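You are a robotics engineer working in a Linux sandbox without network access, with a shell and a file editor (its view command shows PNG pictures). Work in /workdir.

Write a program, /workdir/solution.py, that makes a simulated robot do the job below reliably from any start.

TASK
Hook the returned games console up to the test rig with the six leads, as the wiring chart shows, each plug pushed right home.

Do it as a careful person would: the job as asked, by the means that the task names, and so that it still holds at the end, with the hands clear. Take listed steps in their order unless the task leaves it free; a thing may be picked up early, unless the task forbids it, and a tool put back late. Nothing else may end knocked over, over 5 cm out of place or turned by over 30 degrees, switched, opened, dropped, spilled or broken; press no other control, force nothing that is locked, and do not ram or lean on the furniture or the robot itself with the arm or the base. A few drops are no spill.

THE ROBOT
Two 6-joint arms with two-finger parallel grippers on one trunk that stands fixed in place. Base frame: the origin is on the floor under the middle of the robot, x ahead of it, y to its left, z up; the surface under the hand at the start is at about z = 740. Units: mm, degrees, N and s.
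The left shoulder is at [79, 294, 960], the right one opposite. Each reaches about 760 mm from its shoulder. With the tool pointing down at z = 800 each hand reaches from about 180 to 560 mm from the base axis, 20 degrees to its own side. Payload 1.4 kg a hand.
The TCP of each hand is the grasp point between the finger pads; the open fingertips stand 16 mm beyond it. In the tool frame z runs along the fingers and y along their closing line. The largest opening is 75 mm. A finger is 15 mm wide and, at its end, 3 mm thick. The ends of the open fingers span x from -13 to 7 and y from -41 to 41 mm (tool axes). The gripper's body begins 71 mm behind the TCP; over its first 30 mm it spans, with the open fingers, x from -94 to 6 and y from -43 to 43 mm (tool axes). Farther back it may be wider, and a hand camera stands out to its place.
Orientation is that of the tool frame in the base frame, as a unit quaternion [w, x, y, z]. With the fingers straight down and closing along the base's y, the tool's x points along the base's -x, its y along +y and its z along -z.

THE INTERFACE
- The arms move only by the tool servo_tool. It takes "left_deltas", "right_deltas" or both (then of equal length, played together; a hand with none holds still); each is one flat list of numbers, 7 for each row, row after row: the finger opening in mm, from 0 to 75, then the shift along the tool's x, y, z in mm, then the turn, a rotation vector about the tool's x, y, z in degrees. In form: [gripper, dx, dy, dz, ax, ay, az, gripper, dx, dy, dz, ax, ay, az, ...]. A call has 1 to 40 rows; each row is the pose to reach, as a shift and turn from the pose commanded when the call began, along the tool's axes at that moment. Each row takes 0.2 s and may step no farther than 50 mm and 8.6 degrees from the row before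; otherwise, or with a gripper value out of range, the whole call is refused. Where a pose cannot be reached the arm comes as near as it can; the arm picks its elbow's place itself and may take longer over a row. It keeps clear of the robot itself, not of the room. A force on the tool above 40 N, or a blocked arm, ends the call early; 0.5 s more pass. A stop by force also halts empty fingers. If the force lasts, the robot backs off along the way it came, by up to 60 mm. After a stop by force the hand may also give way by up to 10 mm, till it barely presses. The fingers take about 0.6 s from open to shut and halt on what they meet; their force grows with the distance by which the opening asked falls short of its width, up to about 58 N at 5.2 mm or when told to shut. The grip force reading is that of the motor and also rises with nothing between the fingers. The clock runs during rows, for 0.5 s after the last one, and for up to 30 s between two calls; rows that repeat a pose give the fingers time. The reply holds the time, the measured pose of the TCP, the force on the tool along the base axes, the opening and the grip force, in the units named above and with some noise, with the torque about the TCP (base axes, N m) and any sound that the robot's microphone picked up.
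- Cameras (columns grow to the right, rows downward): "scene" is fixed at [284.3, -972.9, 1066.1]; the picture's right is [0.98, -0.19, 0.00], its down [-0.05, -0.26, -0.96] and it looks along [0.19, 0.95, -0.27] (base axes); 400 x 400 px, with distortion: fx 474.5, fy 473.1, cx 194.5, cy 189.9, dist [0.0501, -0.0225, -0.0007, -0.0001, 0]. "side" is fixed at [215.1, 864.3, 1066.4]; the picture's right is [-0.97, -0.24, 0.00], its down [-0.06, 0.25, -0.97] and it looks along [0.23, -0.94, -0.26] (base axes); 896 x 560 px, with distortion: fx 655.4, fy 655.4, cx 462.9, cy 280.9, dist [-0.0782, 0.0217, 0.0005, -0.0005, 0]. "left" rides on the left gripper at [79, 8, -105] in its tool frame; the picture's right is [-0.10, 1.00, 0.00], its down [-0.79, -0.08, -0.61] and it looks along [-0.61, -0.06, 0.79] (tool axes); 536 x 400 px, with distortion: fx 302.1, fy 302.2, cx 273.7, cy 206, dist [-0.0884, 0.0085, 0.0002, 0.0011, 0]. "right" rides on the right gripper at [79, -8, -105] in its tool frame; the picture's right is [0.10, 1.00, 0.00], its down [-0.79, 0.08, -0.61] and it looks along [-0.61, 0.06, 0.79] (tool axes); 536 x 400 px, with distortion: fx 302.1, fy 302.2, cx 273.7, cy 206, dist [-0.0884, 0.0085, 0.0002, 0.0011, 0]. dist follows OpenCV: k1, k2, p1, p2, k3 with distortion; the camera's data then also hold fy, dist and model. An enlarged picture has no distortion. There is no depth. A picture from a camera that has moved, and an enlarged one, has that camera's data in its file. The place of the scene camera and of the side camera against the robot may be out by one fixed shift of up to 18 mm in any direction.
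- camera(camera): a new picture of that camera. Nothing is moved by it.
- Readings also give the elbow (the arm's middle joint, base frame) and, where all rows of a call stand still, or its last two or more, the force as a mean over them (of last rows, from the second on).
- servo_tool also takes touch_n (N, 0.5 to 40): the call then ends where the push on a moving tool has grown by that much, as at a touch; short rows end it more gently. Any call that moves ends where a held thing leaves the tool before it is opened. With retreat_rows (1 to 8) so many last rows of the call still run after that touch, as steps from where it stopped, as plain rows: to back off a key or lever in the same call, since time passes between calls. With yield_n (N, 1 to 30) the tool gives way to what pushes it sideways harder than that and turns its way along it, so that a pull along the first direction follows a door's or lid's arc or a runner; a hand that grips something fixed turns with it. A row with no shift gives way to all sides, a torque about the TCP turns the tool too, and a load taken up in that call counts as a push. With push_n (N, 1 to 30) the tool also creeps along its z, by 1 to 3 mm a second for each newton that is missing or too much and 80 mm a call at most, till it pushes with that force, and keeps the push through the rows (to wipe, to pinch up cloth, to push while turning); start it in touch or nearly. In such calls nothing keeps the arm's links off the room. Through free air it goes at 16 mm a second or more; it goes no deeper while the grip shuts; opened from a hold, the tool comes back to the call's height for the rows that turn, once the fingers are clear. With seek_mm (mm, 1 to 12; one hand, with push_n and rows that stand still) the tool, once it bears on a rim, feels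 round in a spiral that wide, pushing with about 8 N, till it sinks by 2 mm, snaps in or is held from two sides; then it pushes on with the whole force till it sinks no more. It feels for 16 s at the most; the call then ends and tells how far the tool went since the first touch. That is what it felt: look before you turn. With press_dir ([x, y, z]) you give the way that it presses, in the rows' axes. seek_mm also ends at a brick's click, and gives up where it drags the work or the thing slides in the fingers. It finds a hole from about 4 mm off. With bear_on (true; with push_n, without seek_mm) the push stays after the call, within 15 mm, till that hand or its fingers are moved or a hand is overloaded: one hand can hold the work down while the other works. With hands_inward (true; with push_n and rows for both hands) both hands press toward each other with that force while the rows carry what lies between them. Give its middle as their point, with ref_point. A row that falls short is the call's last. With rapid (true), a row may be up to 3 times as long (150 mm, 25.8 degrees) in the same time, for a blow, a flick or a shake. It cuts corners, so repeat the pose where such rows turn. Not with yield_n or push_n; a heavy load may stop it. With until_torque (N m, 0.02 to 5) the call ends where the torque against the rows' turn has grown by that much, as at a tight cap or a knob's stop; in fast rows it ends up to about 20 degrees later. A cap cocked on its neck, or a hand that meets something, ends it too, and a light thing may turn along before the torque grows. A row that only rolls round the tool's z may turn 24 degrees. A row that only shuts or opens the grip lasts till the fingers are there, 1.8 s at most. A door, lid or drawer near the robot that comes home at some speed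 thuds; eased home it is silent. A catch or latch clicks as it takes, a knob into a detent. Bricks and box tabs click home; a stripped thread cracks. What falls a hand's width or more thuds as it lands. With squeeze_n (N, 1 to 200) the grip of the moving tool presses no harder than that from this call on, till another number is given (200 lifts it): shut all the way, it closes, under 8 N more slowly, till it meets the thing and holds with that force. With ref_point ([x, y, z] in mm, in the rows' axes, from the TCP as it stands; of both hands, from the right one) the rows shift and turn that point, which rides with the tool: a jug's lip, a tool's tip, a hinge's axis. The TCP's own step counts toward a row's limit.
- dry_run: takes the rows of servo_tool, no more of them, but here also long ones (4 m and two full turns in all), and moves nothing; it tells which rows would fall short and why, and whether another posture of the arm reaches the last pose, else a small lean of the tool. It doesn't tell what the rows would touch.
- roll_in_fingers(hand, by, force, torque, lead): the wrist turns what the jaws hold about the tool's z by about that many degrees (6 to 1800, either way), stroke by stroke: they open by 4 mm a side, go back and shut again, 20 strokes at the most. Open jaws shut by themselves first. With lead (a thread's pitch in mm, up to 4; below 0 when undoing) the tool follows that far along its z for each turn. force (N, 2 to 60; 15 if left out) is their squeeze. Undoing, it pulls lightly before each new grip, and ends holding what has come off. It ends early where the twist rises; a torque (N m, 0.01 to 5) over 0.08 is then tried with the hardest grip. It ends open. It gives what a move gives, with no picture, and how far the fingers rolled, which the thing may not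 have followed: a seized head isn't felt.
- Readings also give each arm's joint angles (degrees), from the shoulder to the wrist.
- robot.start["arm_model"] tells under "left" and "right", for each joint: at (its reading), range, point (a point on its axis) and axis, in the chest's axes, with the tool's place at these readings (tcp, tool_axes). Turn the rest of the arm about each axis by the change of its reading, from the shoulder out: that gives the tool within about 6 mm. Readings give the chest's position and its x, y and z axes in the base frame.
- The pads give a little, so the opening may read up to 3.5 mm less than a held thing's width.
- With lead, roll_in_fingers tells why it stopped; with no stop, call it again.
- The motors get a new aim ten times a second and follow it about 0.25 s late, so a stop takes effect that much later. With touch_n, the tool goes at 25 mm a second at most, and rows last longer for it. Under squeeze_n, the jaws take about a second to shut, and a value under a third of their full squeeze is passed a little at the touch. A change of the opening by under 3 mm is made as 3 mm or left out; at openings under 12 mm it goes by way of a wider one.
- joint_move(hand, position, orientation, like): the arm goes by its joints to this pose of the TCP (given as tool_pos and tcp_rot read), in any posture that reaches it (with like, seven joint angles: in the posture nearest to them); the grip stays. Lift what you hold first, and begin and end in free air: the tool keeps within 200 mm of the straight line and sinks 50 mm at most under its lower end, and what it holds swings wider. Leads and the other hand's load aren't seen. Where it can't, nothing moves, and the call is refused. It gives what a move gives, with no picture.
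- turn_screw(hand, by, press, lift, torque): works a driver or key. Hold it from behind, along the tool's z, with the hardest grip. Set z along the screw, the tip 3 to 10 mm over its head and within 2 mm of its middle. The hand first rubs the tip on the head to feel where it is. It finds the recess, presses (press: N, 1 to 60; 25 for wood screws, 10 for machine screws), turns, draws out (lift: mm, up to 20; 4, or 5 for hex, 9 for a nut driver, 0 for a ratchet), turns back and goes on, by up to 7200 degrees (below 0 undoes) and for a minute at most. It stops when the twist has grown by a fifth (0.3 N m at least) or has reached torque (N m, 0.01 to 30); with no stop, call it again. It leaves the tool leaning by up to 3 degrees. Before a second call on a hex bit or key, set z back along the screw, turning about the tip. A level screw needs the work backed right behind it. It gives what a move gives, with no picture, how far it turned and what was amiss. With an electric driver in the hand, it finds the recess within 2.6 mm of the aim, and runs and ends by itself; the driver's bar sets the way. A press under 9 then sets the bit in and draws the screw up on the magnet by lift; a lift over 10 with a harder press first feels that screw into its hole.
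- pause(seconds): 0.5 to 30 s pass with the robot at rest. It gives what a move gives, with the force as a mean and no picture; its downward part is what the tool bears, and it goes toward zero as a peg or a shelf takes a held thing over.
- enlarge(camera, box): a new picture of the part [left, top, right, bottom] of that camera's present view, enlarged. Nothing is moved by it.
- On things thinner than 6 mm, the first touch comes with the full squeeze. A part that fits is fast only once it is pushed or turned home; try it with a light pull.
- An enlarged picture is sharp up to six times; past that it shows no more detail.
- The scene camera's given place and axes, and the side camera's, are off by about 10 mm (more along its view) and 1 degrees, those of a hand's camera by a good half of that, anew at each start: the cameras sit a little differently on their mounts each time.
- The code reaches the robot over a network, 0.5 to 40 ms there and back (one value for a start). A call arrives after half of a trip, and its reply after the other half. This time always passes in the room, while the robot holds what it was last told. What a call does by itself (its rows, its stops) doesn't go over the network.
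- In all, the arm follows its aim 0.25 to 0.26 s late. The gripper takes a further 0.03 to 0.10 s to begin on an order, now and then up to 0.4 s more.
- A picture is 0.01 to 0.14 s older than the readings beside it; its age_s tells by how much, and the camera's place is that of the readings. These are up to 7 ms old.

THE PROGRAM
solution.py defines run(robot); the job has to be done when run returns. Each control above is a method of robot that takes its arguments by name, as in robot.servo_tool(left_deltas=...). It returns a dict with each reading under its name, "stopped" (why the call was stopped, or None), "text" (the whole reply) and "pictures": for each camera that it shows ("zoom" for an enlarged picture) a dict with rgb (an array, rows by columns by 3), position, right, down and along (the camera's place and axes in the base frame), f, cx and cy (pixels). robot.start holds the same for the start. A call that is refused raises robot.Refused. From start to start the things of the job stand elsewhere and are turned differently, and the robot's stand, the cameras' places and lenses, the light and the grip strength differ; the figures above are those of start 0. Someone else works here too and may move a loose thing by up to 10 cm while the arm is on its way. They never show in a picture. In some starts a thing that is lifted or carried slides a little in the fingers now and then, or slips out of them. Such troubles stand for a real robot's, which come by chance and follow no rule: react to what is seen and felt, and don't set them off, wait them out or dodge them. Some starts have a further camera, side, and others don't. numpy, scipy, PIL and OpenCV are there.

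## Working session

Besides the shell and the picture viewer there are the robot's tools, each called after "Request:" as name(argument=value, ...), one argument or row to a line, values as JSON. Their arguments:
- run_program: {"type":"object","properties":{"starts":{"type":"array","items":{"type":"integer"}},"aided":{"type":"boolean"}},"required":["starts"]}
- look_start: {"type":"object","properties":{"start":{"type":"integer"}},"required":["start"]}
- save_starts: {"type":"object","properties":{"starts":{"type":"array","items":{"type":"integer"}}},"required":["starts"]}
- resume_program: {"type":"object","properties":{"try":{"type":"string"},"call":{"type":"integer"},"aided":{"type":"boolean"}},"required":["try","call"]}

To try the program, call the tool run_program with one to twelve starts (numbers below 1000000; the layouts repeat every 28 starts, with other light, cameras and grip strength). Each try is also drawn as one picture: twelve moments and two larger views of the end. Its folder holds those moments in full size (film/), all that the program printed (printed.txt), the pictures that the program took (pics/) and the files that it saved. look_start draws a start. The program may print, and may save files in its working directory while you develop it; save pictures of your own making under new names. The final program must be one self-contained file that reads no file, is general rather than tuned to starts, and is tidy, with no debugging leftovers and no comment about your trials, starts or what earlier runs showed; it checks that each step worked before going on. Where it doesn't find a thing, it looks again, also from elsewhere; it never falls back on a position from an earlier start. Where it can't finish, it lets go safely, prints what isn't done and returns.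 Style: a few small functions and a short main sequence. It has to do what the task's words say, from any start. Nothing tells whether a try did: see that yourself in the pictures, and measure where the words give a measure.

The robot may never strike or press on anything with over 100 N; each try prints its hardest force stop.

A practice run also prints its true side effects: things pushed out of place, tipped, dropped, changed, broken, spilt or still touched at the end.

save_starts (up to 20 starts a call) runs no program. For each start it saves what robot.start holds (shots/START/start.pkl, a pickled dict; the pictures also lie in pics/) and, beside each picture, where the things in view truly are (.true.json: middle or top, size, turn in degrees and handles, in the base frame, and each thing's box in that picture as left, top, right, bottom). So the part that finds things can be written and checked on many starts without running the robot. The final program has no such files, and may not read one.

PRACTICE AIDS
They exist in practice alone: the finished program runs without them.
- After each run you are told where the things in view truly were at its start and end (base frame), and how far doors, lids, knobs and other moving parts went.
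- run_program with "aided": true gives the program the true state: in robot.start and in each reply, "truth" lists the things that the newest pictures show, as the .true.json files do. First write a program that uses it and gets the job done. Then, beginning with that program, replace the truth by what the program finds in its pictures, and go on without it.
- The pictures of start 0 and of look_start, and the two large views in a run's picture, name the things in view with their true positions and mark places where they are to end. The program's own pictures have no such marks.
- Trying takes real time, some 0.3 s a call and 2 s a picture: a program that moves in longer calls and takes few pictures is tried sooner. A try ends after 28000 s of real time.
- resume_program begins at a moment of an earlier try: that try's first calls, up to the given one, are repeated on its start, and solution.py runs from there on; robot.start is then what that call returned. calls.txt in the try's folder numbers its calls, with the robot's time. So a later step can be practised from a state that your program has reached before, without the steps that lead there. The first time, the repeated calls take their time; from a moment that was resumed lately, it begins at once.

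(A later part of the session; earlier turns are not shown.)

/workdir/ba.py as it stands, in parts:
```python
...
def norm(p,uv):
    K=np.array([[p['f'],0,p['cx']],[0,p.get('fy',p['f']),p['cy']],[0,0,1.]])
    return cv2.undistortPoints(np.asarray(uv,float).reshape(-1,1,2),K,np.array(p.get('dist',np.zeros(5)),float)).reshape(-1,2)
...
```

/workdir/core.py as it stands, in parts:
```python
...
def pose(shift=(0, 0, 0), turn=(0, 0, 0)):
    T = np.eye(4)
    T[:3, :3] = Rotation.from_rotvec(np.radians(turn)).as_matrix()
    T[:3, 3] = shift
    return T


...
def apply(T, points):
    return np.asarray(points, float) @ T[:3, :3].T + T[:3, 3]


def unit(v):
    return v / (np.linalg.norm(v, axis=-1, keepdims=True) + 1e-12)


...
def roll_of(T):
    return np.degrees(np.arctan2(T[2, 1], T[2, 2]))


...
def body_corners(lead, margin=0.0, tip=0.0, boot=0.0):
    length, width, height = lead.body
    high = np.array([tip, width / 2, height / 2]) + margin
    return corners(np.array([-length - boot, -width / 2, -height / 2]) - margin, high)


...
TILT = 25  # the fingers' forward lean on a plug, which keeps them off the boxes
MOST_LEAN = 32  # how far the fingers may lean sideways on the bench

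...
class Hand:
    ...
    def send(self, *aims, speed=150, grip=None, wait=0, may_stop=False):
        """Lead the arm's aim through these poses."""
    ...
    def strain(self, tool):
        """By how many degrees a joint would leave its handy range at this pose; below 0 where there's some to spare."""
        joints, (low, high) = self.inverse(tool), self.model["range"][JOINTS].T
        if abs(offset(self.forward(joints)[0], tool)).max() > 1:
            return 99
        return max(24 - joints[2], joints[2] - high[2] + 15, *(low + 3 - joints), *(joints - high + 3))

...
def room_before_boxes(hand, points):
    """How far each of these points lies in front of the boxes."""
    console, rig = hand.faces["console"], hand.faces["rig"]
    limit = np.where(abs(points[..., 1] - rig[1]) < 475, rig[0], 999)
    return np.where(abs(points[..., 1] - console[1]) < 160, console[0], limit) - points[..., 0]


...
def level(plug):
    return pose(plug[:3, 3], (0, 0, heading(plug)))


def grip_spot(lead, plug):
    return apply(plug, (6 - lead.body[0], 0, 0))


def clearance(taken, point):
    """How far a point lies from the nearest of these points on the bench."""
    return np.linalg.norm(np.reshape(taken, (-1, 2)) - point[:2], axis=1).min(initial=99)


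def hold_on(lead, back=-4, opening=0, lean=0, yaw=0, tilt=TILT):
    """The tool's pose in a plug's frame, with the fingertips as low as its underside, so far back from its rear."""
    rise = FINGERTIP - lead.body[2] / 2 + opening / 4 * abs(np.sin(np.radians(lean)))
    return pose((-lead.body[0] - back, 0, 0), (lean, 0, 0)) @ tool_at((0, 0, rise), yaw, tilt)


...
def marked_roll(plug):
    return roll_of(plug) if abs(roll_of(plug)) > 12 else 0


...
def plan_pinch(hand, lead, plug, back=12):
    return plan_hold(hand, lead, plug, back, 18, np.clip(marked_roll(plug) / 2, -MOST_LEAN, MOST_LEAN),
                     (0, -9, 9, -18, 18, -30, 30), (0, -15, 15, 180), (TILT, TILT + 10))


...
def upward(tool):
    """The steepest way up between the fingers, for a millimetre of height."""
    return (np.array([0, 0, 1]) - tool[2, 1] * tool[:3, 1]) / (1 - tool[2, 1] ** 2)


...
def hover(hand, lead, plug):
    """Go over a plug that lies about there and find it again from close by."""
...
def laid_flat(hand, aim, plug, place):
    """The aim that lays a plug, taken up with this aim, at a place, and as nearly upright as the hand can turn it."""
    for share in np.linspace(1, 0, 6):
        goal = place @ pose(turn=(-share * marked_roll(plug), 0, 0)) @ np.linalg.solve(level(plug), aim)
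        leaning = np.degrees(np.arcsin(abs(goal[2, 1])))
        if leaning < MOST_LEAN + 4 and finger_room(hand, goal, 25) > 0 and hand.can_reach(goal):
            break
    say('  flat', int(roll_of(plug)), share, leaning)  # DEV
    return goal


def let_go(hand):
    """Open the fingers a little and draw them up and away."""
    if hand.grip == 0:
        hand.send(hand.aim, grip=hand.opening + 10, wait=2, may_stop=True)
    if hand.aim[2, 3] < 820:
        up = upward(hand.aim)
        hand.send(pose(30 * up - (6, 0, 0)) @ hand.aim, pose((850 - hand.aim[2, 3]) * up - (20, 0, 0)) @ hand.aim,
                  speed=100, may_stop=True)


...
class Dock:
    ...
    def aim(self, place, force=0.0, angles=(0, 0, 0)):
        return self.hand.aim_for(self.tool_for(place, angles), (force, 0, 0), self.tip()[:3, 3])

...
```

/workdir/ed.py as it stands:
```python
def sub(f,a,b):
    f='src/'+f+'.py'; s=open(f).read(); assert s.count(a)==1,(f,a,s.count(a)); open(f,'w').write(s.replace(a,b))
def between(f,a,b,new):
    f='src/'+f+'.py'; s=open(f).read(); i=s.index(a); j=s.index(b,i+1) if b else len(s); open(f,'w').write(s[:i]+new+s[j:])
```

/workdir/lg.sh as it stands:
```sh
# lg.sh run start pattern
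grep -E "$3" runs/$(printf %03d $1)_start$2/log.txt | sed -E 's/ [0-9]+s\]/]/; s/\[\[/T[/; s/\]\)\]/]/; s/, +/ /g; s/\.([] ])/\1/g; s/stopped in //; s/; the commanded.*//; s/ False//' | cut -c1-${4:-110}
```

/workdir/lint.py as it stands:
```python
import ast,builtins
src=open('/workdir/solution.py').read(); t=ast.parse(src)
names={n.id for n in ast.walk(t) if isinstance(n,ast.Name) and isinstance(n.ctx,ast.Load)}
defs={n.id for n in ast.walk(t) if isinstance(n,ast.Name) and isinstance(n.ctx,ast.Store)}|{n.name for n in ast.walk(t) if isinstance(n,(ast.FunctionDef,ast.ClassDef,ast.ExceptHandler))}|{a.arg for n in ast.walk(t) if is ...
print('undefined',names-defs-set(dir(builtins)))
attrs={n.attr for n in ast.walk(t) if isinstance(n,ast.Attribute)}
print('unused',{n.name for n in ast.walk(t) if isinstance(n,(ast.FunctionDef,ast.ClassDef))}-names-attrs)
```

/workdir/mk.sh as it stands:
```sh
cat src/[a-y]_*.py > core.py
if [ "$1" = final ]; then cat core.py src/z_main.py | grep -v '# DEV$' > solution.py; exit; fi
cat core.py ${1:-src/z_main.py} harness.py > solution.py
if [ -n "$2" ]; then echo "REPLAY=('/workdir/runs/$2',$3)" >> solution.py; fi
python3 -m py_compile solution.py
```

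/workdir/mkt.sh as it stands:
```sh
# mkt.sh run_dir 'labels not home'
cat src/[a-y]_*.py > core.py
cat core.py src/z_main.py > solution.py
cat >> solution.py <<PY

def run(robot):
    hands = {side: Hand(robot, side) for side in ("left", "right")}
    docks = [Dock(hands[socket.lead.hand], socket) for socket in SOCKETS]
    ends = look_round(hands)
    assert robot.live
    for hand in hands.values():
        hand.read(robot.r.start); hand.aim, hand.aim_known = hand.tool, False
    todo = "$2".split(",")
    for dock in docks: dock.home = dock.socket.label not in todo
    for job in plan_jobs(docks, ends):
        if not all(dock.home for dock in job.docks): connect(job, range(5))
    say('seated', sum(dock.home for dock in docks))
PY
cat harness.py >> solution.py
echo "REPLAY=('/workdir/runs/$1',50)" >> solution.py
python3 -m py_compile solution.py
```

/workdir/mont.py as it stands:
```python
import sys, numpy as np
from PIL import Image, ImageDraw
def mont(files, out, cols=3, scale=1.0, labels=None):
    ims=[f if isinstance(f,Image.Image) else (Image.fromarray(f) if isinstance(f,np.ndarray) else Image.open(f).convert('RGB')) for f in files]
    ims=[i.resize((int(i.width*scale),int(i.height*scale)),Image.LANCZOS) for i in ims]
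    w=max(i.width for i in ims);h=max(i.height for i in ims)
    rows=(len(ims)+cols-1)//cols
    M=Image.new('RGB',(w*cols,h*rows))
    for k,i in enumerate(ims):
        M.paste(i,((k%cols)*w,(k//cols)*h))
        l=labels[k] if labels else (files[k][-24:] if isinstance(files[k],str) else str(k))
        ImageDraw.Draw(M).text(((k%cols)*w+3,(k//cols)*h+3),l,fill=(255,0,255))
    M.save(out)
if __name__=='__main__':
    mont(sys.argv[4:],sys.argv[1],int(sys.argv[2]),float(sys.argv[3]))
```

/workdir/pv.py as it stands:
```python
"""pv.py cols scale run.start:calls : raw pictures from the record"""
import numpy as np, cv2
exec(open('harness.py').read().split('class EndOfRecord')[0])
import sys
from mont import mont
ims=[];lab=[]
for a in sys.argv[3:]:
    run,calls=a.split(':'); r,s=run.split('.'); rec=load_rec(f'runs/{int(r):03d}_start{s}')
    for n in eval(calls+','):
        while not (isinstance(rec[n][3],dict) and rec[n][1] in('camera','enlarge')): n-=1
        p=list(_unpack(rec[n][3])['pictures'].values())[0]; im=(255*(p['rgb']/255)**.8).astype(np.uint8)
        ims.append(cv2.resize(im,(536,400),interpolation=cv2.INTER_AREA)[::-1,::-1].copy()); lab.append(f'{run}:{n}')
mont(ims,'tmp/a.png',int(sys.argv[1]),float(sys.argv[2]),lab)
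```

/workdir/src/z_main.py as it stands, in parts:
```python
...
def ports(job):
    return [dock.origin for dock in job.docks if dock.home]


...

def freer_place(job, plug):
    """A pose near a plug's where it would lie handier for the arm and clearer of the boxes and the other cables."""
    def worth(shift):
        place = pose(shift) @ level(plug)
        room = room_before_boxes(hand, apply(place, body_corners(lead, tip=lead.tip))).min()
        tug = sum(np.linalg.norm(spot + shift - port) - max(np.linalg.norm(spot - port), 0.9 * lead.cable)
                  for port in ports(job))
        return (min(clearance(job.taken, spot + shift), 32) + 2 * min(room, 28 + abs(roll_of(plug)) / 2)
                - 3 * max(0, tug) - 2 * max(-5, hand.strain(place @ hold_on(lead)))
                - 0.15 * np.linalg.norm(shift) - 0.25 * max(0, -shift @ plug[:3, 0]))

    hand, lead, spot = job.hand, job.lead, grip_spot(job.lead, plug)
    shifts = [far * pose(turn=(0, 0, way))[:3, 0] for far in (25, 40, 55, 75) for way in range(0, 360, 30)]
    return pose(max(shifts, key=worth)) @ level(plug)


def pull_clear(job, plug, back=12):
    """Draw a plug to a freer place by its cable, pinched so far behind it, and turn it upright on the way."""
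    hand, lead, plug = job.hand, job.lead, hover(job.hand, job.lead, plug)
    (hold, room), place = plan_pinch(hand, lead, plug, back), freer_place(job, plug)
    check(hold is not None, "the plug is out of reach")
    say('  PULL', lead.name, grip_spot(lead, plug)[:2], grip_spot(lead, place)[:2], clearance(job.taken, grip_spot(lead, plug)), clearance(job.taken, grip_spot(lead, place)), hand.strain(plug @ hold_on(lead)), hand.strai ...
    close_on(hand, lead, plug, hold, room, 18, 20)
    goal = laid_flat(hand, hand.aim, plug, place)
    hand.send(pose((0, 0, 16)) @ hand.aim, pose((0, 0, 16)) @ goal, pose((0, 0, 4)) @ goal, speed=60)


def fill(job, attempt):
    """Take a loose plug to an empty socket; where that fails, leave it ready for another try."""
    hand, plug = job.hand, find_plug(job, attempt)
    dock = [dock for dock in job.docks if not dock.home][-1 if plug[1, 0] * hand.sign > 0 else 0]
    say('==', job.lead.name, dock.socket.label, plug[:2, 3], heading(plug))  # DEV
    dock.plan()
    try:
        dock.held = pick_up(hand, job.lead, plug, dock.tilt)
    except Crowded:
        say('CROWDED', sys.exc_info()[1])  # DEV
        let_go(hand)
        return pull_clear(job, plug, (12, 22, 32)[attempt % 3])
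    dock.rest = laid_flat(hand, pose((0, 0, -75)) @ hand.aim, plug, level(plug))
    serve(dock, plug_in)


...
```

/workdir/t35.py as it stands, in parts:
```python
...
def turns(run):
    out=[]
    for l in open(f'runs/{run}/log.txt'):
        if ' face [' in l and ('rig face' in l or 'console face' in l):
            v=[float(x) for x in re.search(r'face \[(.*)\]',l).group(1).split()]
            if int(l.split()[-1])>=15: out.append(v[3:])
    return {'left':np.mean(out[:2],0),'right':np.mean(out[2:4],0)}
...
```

View /workdir/tmp/a.png

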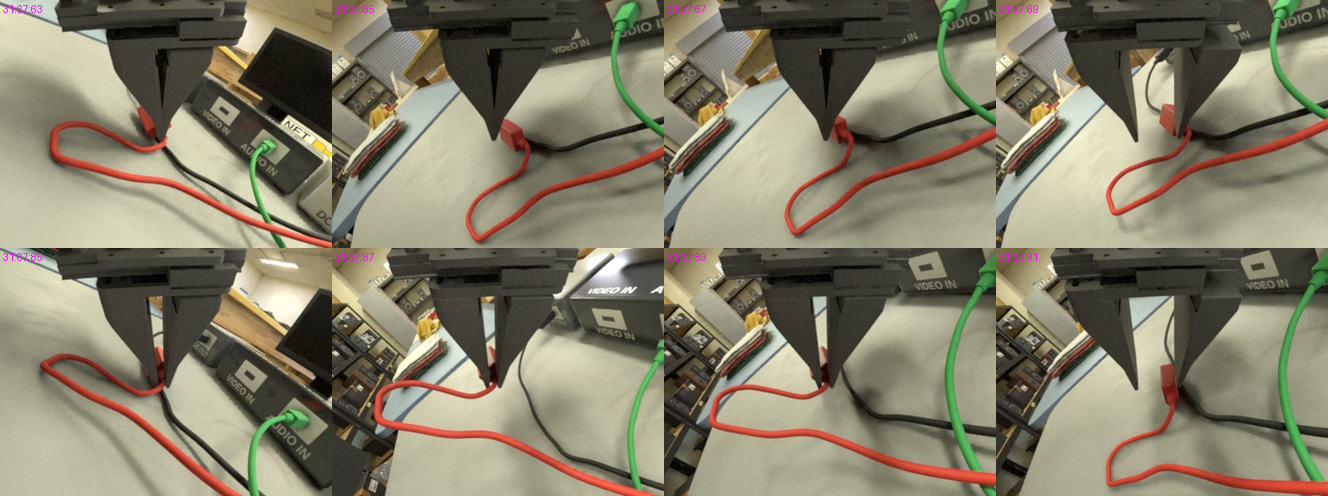

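```bash
cd /workdir && python3 - <<'EOF'
from ed import *
sub('e_hand','MOST_LEAN = 32 ','MOST_LEAN = 48 ')
sub('g_pick','''np.clip(marked_roll(plug) / 2, -MOST_LEAN, MOST_LEAN),
                     (0, -9, 9, -18, 18, -30, 30), (0''','''marked_roll(plug) / 4,
                     (0, -9, 9, -18, 18), (0''')
sub('g_pick','leaning < MOST_LEAN + 4','leaning < MOST_LEAN')
sub('g_pick','np.linspace(1, 0, 6)','np.linspace(1, 0, 11)')
between('z_main','def freer_place','def pull_clear','''def freer_place(job, plug):
    """A pose near a plug's where it would lie handier for the arm and clearer of the boxes and the other cables.

    A rolled plug is to go well forward, to draw out the bends of its cable that keep it so.
    """
    def worth(shift):
        place, forward = pose(shift) @ level(plug), shift @ plug[:3, 0]
        room = room_before_boxes(hand, apply(place, body_corners(lead, tip=lead.tip))).min()
        tug = sum(np.linalg.norm(spot + shift - port) - max(np.linalg.norm(spot - port), 0.95 * lead.cable)
                  for port in ports(job))
        return (min(clearance(job.taken, spot + shift), 32) + 2 * min(room, 28 + roll) - 3 * max(0, tug)
                - 2 * max(-5, hand.strain(place @ hold_on(lead)))
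                - 0.15 * np.linalg.norm(shift) + 0.25 * min(0, forward) + roll / 100 * (forward + min(0, tug)))

    hand, lead, spot, roll = job.hand, job.lead, grip_spot(job.lead, plug), abs(marked_roll(plug))
    shifts = [far * pose(turn=(0, 0, way))[:3, 0] for far in (25, 40, 55, 75, 100, 130) for way in range(0, 360, 30)]
    return pose(max(shifts, key=worth)) @ level(plug)


''')
EOF
sh mkt.sh 029_start67 'VIDEO IN'
```

```text
(no output)
```

Request:
resume_program(
  try="029_start67",
  call=1283,
  aided=true,
)

```text
start 67: the program ran to its end; ended at 2042 s after 207 calls; force stops 0; side effects: none; picture: runs/032_start67/film.png
truly, at the start (base frame, mm): black lead middle [504.0, 122.0, 742.0]; black plug middle [509.0, 331.0, 746.0], turned -1.0 degrees; black plug middle [500.0, -87.0, 746.0], turned 179.0 degrees; red lead middle [486.0, 299.0, 742.0]; red plug middle [484.0, 507.0, 746.0], turned 1.0 degrees; red plug middle [488.0, 92.0, 746.0], turned -179.0 degrees; green lead middle [387.0, 219.0, 743.0]; green plug middle [381.0, 387.0, 746.0], turned 2.0 degrees; green plug middle [392.0, 51.0, 746.0], turned -178.0 degrees; white lead middle [335.0, -178.0, 742.0]; white plug middle [331.0, -15.0, 745.0], turned 1.0 degrees; white plug middle [338.0, -341.0, 745.0], turned -179.0 degrees; blue lead middle [397.0, -226.0, 742.0]; blue plug middle [456.0, -27.0, 745.0], turned -13.0 degrees; blue plug middle [341.0, -427.0, 745.0], turned 164.0 degrees; yellow lead middle [429.0, -271.0, 744.0]
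truly, at the end (base frame, mm): black lead middle [435.0, 280.0, 754.0]; black plug middle [518.0, 417.0, 773.0], turned -89.0 degrees; black plug middle [520.0, 140.0, 773.0], turned -92.0 degrees; red lead middle [399.0, 228.0, 756.0]; red plug middle [396.0, 356.0, 752.0], turned 8.0 degrees; red plug middle [519.0, 93.0, 774.0], turned -91.0 degrees; green lead middle [445.0, 145.0, 762.0]; green plug middle [523.0, 237.0, 774.0], turned -90.0 degrees; green plug middle [524.0, 47.0, 774.0], turned -90.0 degrees; white lead middle [448.0, -103.0, 765.0]; white plug middle [520.0, 0.0, 774.0], turned -88.0 degrees; white plug middle [518.0, -205.0, 774.0], turned -89.0 degrees; blue lead middle [429.0, -175.0, 755.0]; blue plug middle [519.0, -47.0, 773.0], turned -85.0 degrees; blue plug middle [519.0, -305.0, 774.0], turned -90.0 degrees; yellow lead middle [451.0, -249.0, 756.0]
[257 2042s] seated 11
```

```bash
cd /workdir && sh lg.sh 32 67 '==|PULL|flat|width|down|FAIL|CROWD|STOP|hold [123]' 80 | tr '\n' ' ' | cut -c1-2500; sh lg.sh 32 67 ' plug ' 200 | awk '{printf "%s(%s %s %s) ", $1,$6,$7,$NF}'; python3 pv.py 4 0.62 32.67:$(grep -B1 -E 'down -7' runs/032_start67/log.txt | grep ' plug ' | head -4 | sed -E 's/\[([0-9]+).*/\1/' | paste -sd,)
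```

```text
[75] hold 12 (-16 0 25) 135.79 [77] == red VIDEO IN [405.8 316.9] 58.41 [77] CROWDED there is no room for the fingers [81] hold 12 (-16 0 25) 134.47 [83] hold 12 (-16 0 25) 137.61 [83] PULL red [391.3 293 ] [391.3 368 ] 99.0 99.0 36.97 -32.04 [86] down -7 0.25 -0.41 room 137.61 [87] down 5 -1.43 -4.41 room 137.61 [88] down 9 -2.89 -4.91 room 137.61 [89] width -14.9 [89] flat -67 0.9 44.35 [92] STOP None ['left hand out of reach approached as far as the arm can: row 5  [93] STOP None ['left hand out of reach approached as far as the arm can: row 1  [121] hold 12 (-17 0 25) 122.96 [123] == red VIDEO IN [396.3 365.6] 91.81 [123] CROWDED there is no room for the fingers [127] hold 12 (-17 0 25) 123.09 [129] hold 22 (-17 0 25) 124.1 [129] PULL red [397.2 337.6] [424.7 385.2] 99.0 99.0 41.4 -32.2 [133] down -7 -0.72 -0.68 room 124.1 [134] down 5 1.07 -1.68 room 124.1 [135] width -21.0 [135] flat -69 0.7 31.79 [138] STOP None ['left hand out of reach approached as far as the arm can: row 2 [139] STOP None ['left hand out of reach approached as far as the arm can: row 1 [164] hold 12 (-17 0 25) 114.68 [166] == red VIDEO IN [407.8 367.1] 88.07 [166] CROWDED there is no room for the fingers [170] hold 12 (-17 0 25) 115.31 [172] hold 32 (-17 0 25) 117.31 [172] PULL red [406.9 339.2] [406.9 379.2] 99.0 99.0 40.15 -35.67 [175] down -7 0.81 -0.09 room 117.31 [176] down 5 2.64 -4.29 room 117.31 [177] down 9 2.88 -4.79 room 117.31 [178] width -21.0 [178] flat -69 0.7 32.12 [181] STOP None ['left hand out of reach approached as far as the arm can: row 3 [182] STOP None ['left hand out of reach approached as far as the arm can: row 1 [207] hold 12 (-17 0 25) 108.42 [209] == red VIDEO IN [411.9 367 ] 90.1 [209] CROWDED there is no room for the fingers [213] hold 12 (-17 0 25)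 109.29 [215] hold 12 (-17 0 25) 110.57 [215] PULL red [412.2 339 ] [412.2 394 ] 99.0 99.0 37.44 -35.95 [218] down -7 0.77 0.06 room 110.57 [219] down 5 -4.28 -2.54 room 110.57 [220] down 9 -4.8 -3.34 room 110.57 [221] width -15.0 [221] flat -69 0.7 32.14 [224] STOP None ['left hand out of reach approached as far as the arm can: row 3 [225] STOP None ['left hand out of reach approached as far as the arm can: row 1 [250] FAILED find_plug what lies there isn't the plug [253] FAILED find_plug no plug is seen there [256] FAILED find_plug no plug is seen there [256] FAILED connect no loose plug is to be seen 
[75](58.51 -67 0.93) [77](58.41 -67 1.0) [81](58.57 -67 0.94) [83](58.37 -67 0.97) [85](58.64 -67 0.97) [118](-87.99 70 0.91) [121](92.19 -68 0.95) [123](91.81 -69 1.0) [127](92.14 -68 0.95) [129](91.7 -69 1.0) [132](92.02 -69 0.99) [164](88.39 -69 0.99) [166](88.07 -69 1.0) [170](88.12 -68 0.95) [172](88.03 -69 0.99) [174](88.08 -69 0.98) [207](] 90.45 0.93) [209](90.1 -69 0.97) [213](90.71 -68 1.0) [215](89.98 -69 0.97) [217](90.49 -69 0.95) [250](-78.67 66 0.83) [253](127.76 0 0.27) [253](is seen there) [256](-49.26 1 0.34) [256](is seen there) [256](plug is seen) 
```

View /workdir/tmp/a.png

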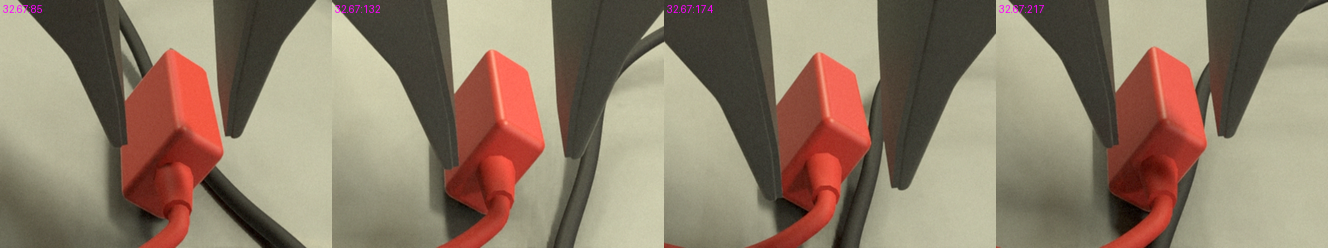

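```bash
cd /workdir && python3 - <<'EOF'
from ed import *
sub('g_pick','marked_roll(plug) / 4,','np.clip(marked_roll(plug) / 3, -17, 17),')
sub('z_main',' + roll / 100 * (forward + min(0, tug)))',' + roll / 150 * forward)')
sub('z_main','grip_spot(job.lead, plug), abs(marked_roll(plug))','grip_spot(job.lead, plug), min(abs(marked_roll(plug)), 50)')
sub('z_main','(25, 40, 55, 75, 100, 130)','(25, 40, 55, 75)')
sub('z_main','0.95 * lead.cable','0.9 * lead.cable')
sub('z_main','''def pull_clear(job, plug, back=12):
    """Draw a plug to a freer place by its cable, pinched so far behind it, and turn it upright on the way."""
    hand, lead, plug = job.hand, job.lead, hover(job.hand, job.lead, plug)
''','''def pull_clear(job, plug, attempt=0):
    """Draw a plug to a freer place by its cable and roll it flat on the way; one on edge either way round by turns."""
    hand, lead, plug = job.hand, job.lead, hover(job.hand, job.lead, plug)
    back = 12 if marked_roll(plug) else (12, 22, 32)[attempt % 3]
    if abs(roll_of(plug)) > 60 and attempt % 3 == 1:
        plug = plug @ pose(turn=(180, 0, 0))
''')
sub('z_main','pull_clear(job, plug, (12, 22, 32)[attempt % 3])','pull_clear(job, plug, attempt)')
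sub('g_pick','''        up = upward(hand.aim)
        hand.send(pose(30 * up - (6, 0, 0)) @ hand.aim, pose((850 - hand.aim[2, 3]) * up - (20, 0, 0)) @ hand.aim,
                  speed=100, may_stop=True)''','''        clear = pose(30 * unit(upward(hand.aim)) - (6, 0, 0)) @ hand.aim
        hand.send(clear, pose((-14, 0, 850 - clear[2, 3])) @ clear, speed=100, may_stop=True)''')
EOF
sed -i 's/range(5))/range(1, 7))/' mkt.sh; sh mkt.sh 029_start67 'VIDEO IN'
```

```text
(no output)
```

Request:
resume_program(
  try="029_start67",
  call=1283,
  aided=true,
)

```text
start 67: the program ran to its end; ended at 2091 s after 234 calls; force stops 0; side effects: none; picture: runs/033_start67/film.png
truly, at the start (base frame, mm): black lead middle [504.0, 122.0, 742.0]; black plug middle [509.0, 331.0, 746.0], turned -1.0 degrees; black plug middle [500.0, -87.0, 746.0], turned 179.0 degrees; red lead middle [486.0, 299.0, 742.0]; red plug middle [484.0, 507.0, 746.0], turned 1.0 degrees; red plug middle [488.0, 92.0, 746.0], turned -179.0 degrees; green lead middle [387.0, 219.0, 743.0]; green plug middle [381.0, 387.0, 746.0], turned 2.0 degrees; green plug middle [392.0, 51.0, 746.0], turned -178.0 degrees; white lead middle [335.0, -178.0, 742.0]; white plug middle [331.0, -15.0, 745.0], turned 1.0 degrees; white plug middle [338.0, -341.0, 745.0], turned -179.0 degrees; blue lead middle [397.0, -226.0, 742.0]; blue plug middle [456.0, -27.0, 745.0], turned -13.0 degrees; blue plug middle [341.0, -427.0, 745.0], turned 164.0 degrees; yellow lead middle [429.0, -271.0, 744.0]
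truly, at the end (base frame, mm): black lead middle [434.0, 281.0, 761.0]; black plug middle [518.0, 417.0, 773.0], turned -89.0 degrees; black plug middle [520.0, 140.0, 773.0], turned -91.0 degrees; red lead middle [413.0, 237.0, 757.0]; red plug middle [420.0, 368.0, 752.0], turned 5.0 degrees; red plug middle [519.0, 93.0, 774.0], turned -91.0 degrees; green lead middle [445.0, 145.0, 762.0]; green plug middle [523.0, 237.0, 774.0], turned -90.0 degrees; green plug middle [524.0, 47.0, 774.0], turned -90.0 degrees; white lead middle [448.0, -103.0, 765.0]; white plug middle [520.0, 0.0, 774.0], turned -88.0 degrees; white plug middle [518.0, -205.0, 774.0], turned -89.0 degrees; blue lead middle [429.0, -175.0, 755.0]; blue plug middle [519.0, -47.0, 773.0], turned -85.0 degrees; blue plug middle [519.0, -305.0, 774.0], turned -90.0 degrees; yellow lead middle [451.0, -249.0, 756.0]
[284 2091s] seated 11
```

```bash
cd /workdir && sh lg.sh 33 67 '==|flat|width|FAIL|STOP' 60 | tr '\n' ' ' | cut -c1-1500; echo; grep -E '\] plug ' runs/033_start67/log.txt | sed -E 's/\[([0-9]+) .*plug \[[^]]*\] ([-0-9.]+) ([-0-9]+).* ([0-9.]+)$/\1(\2 \3 \4)/' | tr '\n' ' '; python3 pv.py 4 0.62 33.67:$(grep -E 'tail' runs/033_start67/log.txt | sed -E 's/\[([0-9]+).*/\1-1/' | sed -n '1p;3p;5p;7p' | paste -sd,)
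```

```text
[77] == red VIDEO IN [405.9 317 ] 58.38 [90] width -9.5 [90] flat 112 0.5 38.41 [122] == red VIDEO IN [426 394.7] 94.51 [127] width -9.6 [132] FAILED connect no plug is seen there [158] == red VIDEO IN [427.9 390.3] 80.57 [165] width -9.6 [170] FAILED connect no plug is seen there [196] == red VIDEO IN [413.2 376.8] 94.01 [207] width -9.8 [207] flat 0 1.0 0.31 [236] == red VIDEO IN [423.2 376 ] 85.62 [249] width -9.9 [249] flat -80 0.6 30.46 [252] STOP None ['left hand out of reach approached as far a [277] FAILED find_plug no plug is seen there [280] FAILED find_plug no plug is seen there [283] FAILED find_plug no plug is seen there [283] FAILED connect no loose plug is to be seen 

75(58.65 -67 0.9) 77(58.38 -67 1.0) 81(58.56 -67 0.97) 83(58.39 -67 0.94) 86(58.74 -67 0.99) 117(-81.65 84 0.89) 120(93.65 1 0.45) 122(94.51 2 0.54) 124(94.51 4 0.54) 132(91.3 0 0.42) 156(81.44 5 0.46) 158(80.57 4 0.49) 162(81.12 5 0.57) 170(77.06 -3 0.44) 194(94.33 -79 0.92) 196(94.01 -79 0.91) 200(85.31 0 0.55) 202(84.03 0 0.53) 204(78.91 -81 0.79) 234(86.16 -79 0.93) 236(85.62 -80 0.92) 240(85.62 -79 0.96) 242(85.62 -80 0.92) 245(85.76 -80 0.92) 277(83.06 0 0.35) 280(-36.51 -1 0.31) 283(123.06 -2 0.37) 
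```

View /workdir/tmp/a.png

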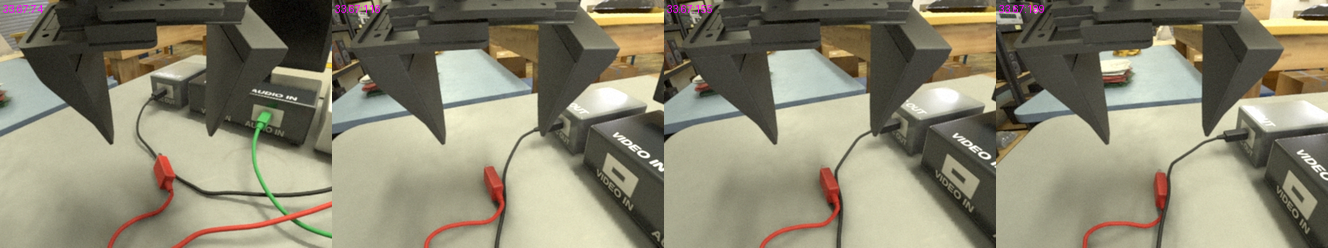

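```bash
cd /workdir && ls && sh mk.sh && python3 lint.py; wc -l src/*
```

```text
__pycache__
a5.py
ba.py
ba2.py
base.py
core.py
dbg.py
ds.py
ds2.py
ds3.py
ds4.py
ds5.py
dv.py
e1.py
e10.py
e11.py
e12.py
e13.py
e14.py
e14b.py
e15.py
e16.py
e2.py
e3.py
e4.py
e5.py
e6.py
e7.py
e8.py
e8_base.py
e9.py
ed.py
ev.sh
gb.py
grab
grab.py
harness.py
lg.py
lg.sh
lint.py
lv.sh
mk.sh
mkt.sh
mkx.sh
mont.py
o1.py
o2.py
o3.py
ov.py
pics
pv.py
rp.py
runs
sh.py
shots
sm.py
sol029.py
solution.py
src
src_old1
src_old2
src_old3
src_old4
src_old5
src_old6
start0
sv.py
t1.py
t10.py
t11.py
t12.py
t13.py
t14.py
t15.py
t16.py
t17.py
t18.py
t19.py
t2.py
t20.py
t21.py
t22.py
t23.py
t24.py
t25.py
t26.py
t27.py
t28.py
t29.py
t3.py
t30.py
t31.py
t32.py
t33.py
t34.py
t35.py
t36.py
t37.py
t38.py
t39.py
t3a.py
t4.py
t40.py
t41.py
t42.py
t43.py
t44.py
t45.py
t46.py
t47.py
t48.py
t49.py
t5.py
t50.py
t51.py
t52.py
t53.py
t54.py
t6.py
t7.py
t8.py
t9.py
tmp
tr.py
vw.py
x1.py
x_common.py
undefined set()
unused {'__getattr__', 'live', '__enter__', '__init__', '__exit__'}
   91 src/a_head.py
   56 src/b_view.py
   97 src/c_face.py
  116 src/d_plug.py
   50 src/d_spot.py
  200 src/e_hand.py
  101 src/f_find.py
  192 src/g_pick.py
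  227 src/h_dock.py
  189 src/z_main.py
 1319 total
```

```bash
cd /workdir && cat src/a_head* src/b_view* src/c_face*
```

```text
"""Wire the games console to the test rig with the six leads.

Lengths are in mm, angles in degrees, poses are 4 x 4 matrices.  A plug's frame has its origin in the middle of the
body's front, x toward the tip and z up.  A socket's frame has its origin on the box's face, x into the box, z up.
"""
import itertools
from collections import namedtuple
from contextlib import suppress

import cv2
import numpy as np
from PIL import Image, ImageDraw, ImageFont
from scipy.spatial.transform import Rotation

Lead = namedtuple("Lead", "name hand body tip hole cable")
Socket = namedtuple("Socket", "face y lead label light_label")

# body: length, width, height; tip: its length; hole: width and height, or a diameter; cable: its length
BLACK = Lead("black", "left", (32, 13, 13), 10, (7.0,), 370)
RED = Lead("red", "left", (34, 21, 12), 9, (15.6, 6.1), 366)
GREEN = Lead("green", "left", (28, 12, 12), 14, (4.9,), 288)
WHITE = Lead("white", "right", (32, 17, 10), 9, (13.8, 6.2), 280)
BLUE = Lead("blue", "right", (32, 17, 10), 9, (13.8, 6.2), 370)
YELLOW = Lead("yellow", "right", (30, 15, 14), 14, (13.5, 9.6), 375)
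LEADS = (BLACK, RED, GREEN, WHITE, BLUE, YELLOW)

# The wiring chart, with each socket's place along the console's face or along the row of the rig's boxes.
SOCKETS = (
    Socket("console", 115, BLACK, "DC IN", False), Socket("rig", 412, BLACK, "DC OUT", True),
    Socket("console", 69, RED, "VIDEO", False), Socket("rig", 307.2, RED, "VIDEO IN", True),
    Socket("console", 23, GREEN, "AUDIO", False), Socket("rig", 232, GREEN, "AUDIO IN", True),
    Socket("console", -23, WHITE, "USB 1", False), Socket("rig", -210.2, WHITE, "DRIVE", False),
    Socket("console", -69, BLUE, "USB 2", False), Socket("rig", -310, BLUE, "STICK", True),
    Socket("console", -115, YELLOW, "NET", False), Socket("rig", -412, YELLOW, "NET IN", True),
)
LETTER_WIDTH = {" ": 3.26, "I": 3.26, "1": 6.55, "2": 6.55, "T": 7.2, "E": 7.85, "S": 7.85, "V": 7.85, "O": 9.15}
BENCH = 740
SOCKET_HEIGHT = 34


class Setback(Exception):
    """A step didn't work out."""


class Crowded(Setback):
    """A plug can't be gripped where it lies."""


def check(condition, trouble, kind=Setback):
    if not condition:
        raise kind(trouble)


# ---------------------------------------------------------------- geometry

def pose(shift=(0, 0, 0), turn=(0, 0, 0)):
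    T = np.eye(4)
    T[:3, :3] = Rotation.from_rotvec(np.radians(turn)).as_matrix()
    T[:3, 3] = shift
    return T


def offset(A, B):
    """The shift and turn that lead from pose A to pose B, in A's axes."""
    D = np.linalg.solve(A, B)
    return np.r_[D[:3, 3], np.degrees(Rotation.from_matrix(D[:3, :3]).as_rotvec())]


def moved(T, step):
    return T @ pose(step[:3], step[3:])


def apply(T, points):
    return np.asarray(points, float) @ T[:3, :3].T + T[:3, 3]


def unit(v):
    return v / (np.linalg.norm(v, axis=-1, keepdims=True) + 1e-12)


def heading(T):
    return np.degrees(np.arctan2(T[1, 0], T[0, 0]))


def roll_of(T):
    return np.degrees(np.arctan2(T[2, 1], T[2, 2]))


def grid(us, vs):
    return np.meshgrid(np.asarray(us, float), np.asarray(vs, float))


# ---------------------------------------------------------------- pictures

class View:
    """A picture with its camera, and a mask of what hides the scene in it."""

    def __init__(self, picture):
        self.rgb = cv2.GaussianBlur(picture["rgb"].astype(np.float32), (0, 0), 0.6)
        axes = Rotation.from_matrix(np.array([picture[k] for k in ("right", "down", "along")]).T)
        self.camera = pose(picture["position"], np.degrees(axes.as_rotvec()))
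        self.focus = np.array([picture["f"], picture.get("fy", picture["f"])])
        self.centre = np.array([picture["cx"], picture["cy"]])
        self.dist = np.asarray(picture.get("dist", np.zeros(5)), float)
        self.clear = np.ones(self.rgb.shape[:2], np.uint8)

    @property
    def eye(self):
        return self.camera[:3, 3]

    def pixel(self, points):
        d = (points - self.eye) @ self.camera[:3, :3]
        x, y = np.moveaxis(np.clip(d[..., :2] / np.maximum(d[..., 2:], 1), -1.8, 1.8), -1, 0)
        k1, k2, p1, p2, _ = self.dist
        r2 = x * x + y * y
        k = 1 + k1 * r2 + k2 * r2 * r2
        bent = [x * k + 2 * p1 * x * y + p2 * (r2 + 2 * x * x), y * k + 2 * p2 * x * y + p1 * (r2 + 2 * y * y)]
        return np.stack(bent, -1) * self.focus + self.centre

    def scale(self, point):
        """Pixels to the millimetre at that point."""
        return self.focus[0] / ((point - self.eye) @ self.camera[:3, 2])

    def sample(self, pixels):
        """The colours at these pixels, and whether each is a clear sight of the scene."""
        u, v = pixels[..., 0].astype(np.float32), pixels[..., 1].astype(np.float32)
        return (cv2.remap(self.rgb, u, v, cv2.INTER_LINEAR, borderMode=cv2.BORDER_REPLICATE),
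                cv2.remap(self.clear, u, v, cv2.INTER_NEAREST) > 0)

    def hide(self, corners):
        """Mask the convex solid with these corners."""
        cv2.fillConvexPoly(self.clear, cv2.convexHull(np.round(self.pixel(corners)).astype(np.int32)), 0)


def solve_pose(view, start, prior, spread, points, pixels, normals, noise):
    """The pose near the prior at which each model point lies on its pixel, as measured along its normal."""
    def misses(x):
        return ((view.pixel(apply(moved(prior, x), points)) - pixels) * normals).sum(1) / noise

    x = offset(prior, start)
    for width in (30, 10, 5, 3, 2, 2):
        r = misses(x)
        J = np.array([misses(x + 0.01 * e) - r for e in np.eye(6)]).T / 0.01
        weighted = J.T / (1 + (r / width) ** 2)
        x = x - np.linalg.solve(weighted @ J + np.diag(np.power(spread, -2.0)), weighted @ r + x / np.square(spread))
    return moved(prior, x), np.abs(misses(x))


# ---------------------------------------------------------------- the boxes' faces

def draw_socket(socket):
    """How a socket looks with its label and plate: 10 pixels to the mm, the hole at column 400 and row 300."""
    tile = np.full((700, 800), 190 if socket.face == "console" else 80 if socket.light_label else 150, np.uint8)
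    if socket.face == "rig":
        tile[300 - 124:300 + 125, 400 - 191:400 + 192] = 200
    half = np.round(np.array(socket.lead.hole) * 5).astype(int)
    if len(half) == 1:
        cv2.circle(tile, (400, 300), int(half[0]), 60, -1)
    else:
        tile[300 - half[1]:301 + half[1], 400 - half[0]:401 + half[0]] = 60
    ink = Image.new("L", tile.shape[::-1])
    widths = [10 * LETTER_WIDTH.get(letter, 8.5) for letter in socket.label]
    for letter, left, width in zip(socket.label, 397 - sum(widths) / 2 + np.cumsum([0] + widths), widths):
        ImageDraw.Draw(ink).text((left + width / 2, 541), letter, 255, ImageFont.load_default(110), "ms", stroke_width=3)
    return np.float32(tile + np.asarray(ink) / 255 * ((200.0 if socket.light_label else 50.0) - tile))


TILES = {socket: draw_socket(socket) for socket in SOCKETS}


def marks(socket):
    """Patches by which a socket is known, as (y, z, half width, half height) from its hole."""
    half = sum(LETTER_WIDTH.get(letter, 8.5) for letter in socket.label) / 2
    found = [(0, 0, socket.lead.hole[0] / 2 + 3, socket.lead.hole[-1] / 2 + 3)]
    found += [(y, -20, 7, 6) for y in np.linspace(4 - half, half - 4, int(half / 4.2) + 1)]
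    if socket.face == "rig":
        found += [(17 * i, 10 * k, 6, 5) for i in (-1, 1) for k in (-1, 1)]
    return found


def masked_match(image, seen, patch):
    """The correlation of a patch with the seen part of an image at each shift."""
    def slide(a, b):
        return cv2.matchTemplate(a, b, cv2.TM_CCORR)

    m = seen.astype(np.float32)
    image, patch, ones = (image - image.mean()) * m, patch - patch.mean(), np.ones_like(patch)
    n = slide(m, ones) + 1e-3
    a, b = slide(image, ones), slide(m, patch)
    image_spread = np.maximum(slide(image * image, ones) - a * a / n, 0) + 2 * n
    patch_spread = np.maximum(slide(m, patch * patch) - b * b / n, 1e-3)
    enough = (n > 0.55 * patch.size) & (patch_spread > 0.55 * (patch * patch).sum())
    return np.where(enough, (slide(image, patch) - a * b / n) / np.sqrt(image_spread * patch_spread), -1)


def match_mark(view, frame, socket, mark, reach, step):
    """How far from its supposed place on the face a socket's mark is seen, and how like it is, or None."""
    def ticks(middle, half):
        return middle - step * np.arange(-round(half / step), round(half / step) + 1)

    y, z, wide, high = mark
    ys, zs = grid(ticks(y, wide + reach), ticks(z, high + reach))
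    colours, seen = view.sample(view.pixel(apply(frame, np.stack([0 * ys, ys, zs], -1))))
    if seen.sum() * step ** 2 < 2 * wide * high:
        return None
    us, vs = grid(400 - 10 * ticks(y, wide), 300 - 10 * ticks(z, high))
    blur = 10 * max(0.9 / view.scale(frame[:3, 3]), 0.6 * step)
    patch = cv2.remap(cv2.GaussianBlur(TILES[socket], (0, 0), min(blur, 15)), np.float32(us), np.float32(vs), 1)
    score = masked_match(cv2.GaussianBlur(colours[..., 1], (0, 0), 0.5), seen, patch)
    row, col = np.unravel_index(score.argmax(), score.shape)
    near = score[row - 1:row + 2, col - 1:col + 2]
    if score[row, col] < 0.62 or near.shape != (3, 3) or near.min() < 0:
        return None
    peak = [0.5 * (a - c) / (a - 2 * b + c - 1e-9) for a, b, c in (near[1], near[:, 1])]
    return *(step * (np.array(score.shape[::-1]) // 2 - (col, row) - peak)), score[row, col]


def agreeing(matches, slack):
    """The best set of matches that one shift, with a slight turn and scale, explains."""
    own = matches[:, 0] + 1j * matches[:, 1]
    seen = own + matches[:, 2] + 1j * matches[:, 3]
    apart, seen_apart = own - own[:, None], seen - seen[:, None]
    stretch = (seen_apart + 1e-6) / (apart + 1e-6)
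    fits = abs(stretch[..., None] * apart[:, None] - seen_apart[:, None]) < slack + 0.02 * abs(apart[:, None])
    fits = (fits & (abs(stretch - 1) < 0.08 * slack)[..., None]).reshape(-1, len(own))
    return matches[fits[(fits @ (matches[:, 4] - 0.5)).argmax()]]


def fit_socket(view, socket, prior, spread, reach):
    """A socket's pose within reach of the prior, by all the marks on its face, and how many of them agree."""
    frame = prior
    for reach, step in ((reach, 0.6), (min(reach, 6), 0.5), (2, 0.3)):
        found = [(other.y - socket.y + mark[0], mark[1], *match)
                 for other in SOCKETS if other.face == socket.face for mark in marks(other)
                 if (match := match_mark(view, frame @ pose((0, other.y - socket.y, 0)), other, mark, reach, step))]
        if len(found) < 2:
            return prior, 0
        used = agreeing(np.array(found), 3 * step)
        own = np.c_[-0.5 * (used[:, 1] == 0), used[:, :2]]
        pixels = view.pixel(apply(frame, np.c_[np.zeros(len(used)), used[:, :2] + used[:, 2:4]]))
        noise = view.scale(apply(frame, own.mean(0))) * step * np.where(used[:, 1] == -20, 1.1, 0.35)
        frame, misses = solve_pose(view, frame, prior, spread, own.repeat(2, 0), pixels.repeat(2, 0),
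                                   np.tile(np.eye(2), (len(used), 1)), noise.repeat(2))
    return frame, (misses.reshape(-1, 2).max(1) < 3).sum()
```

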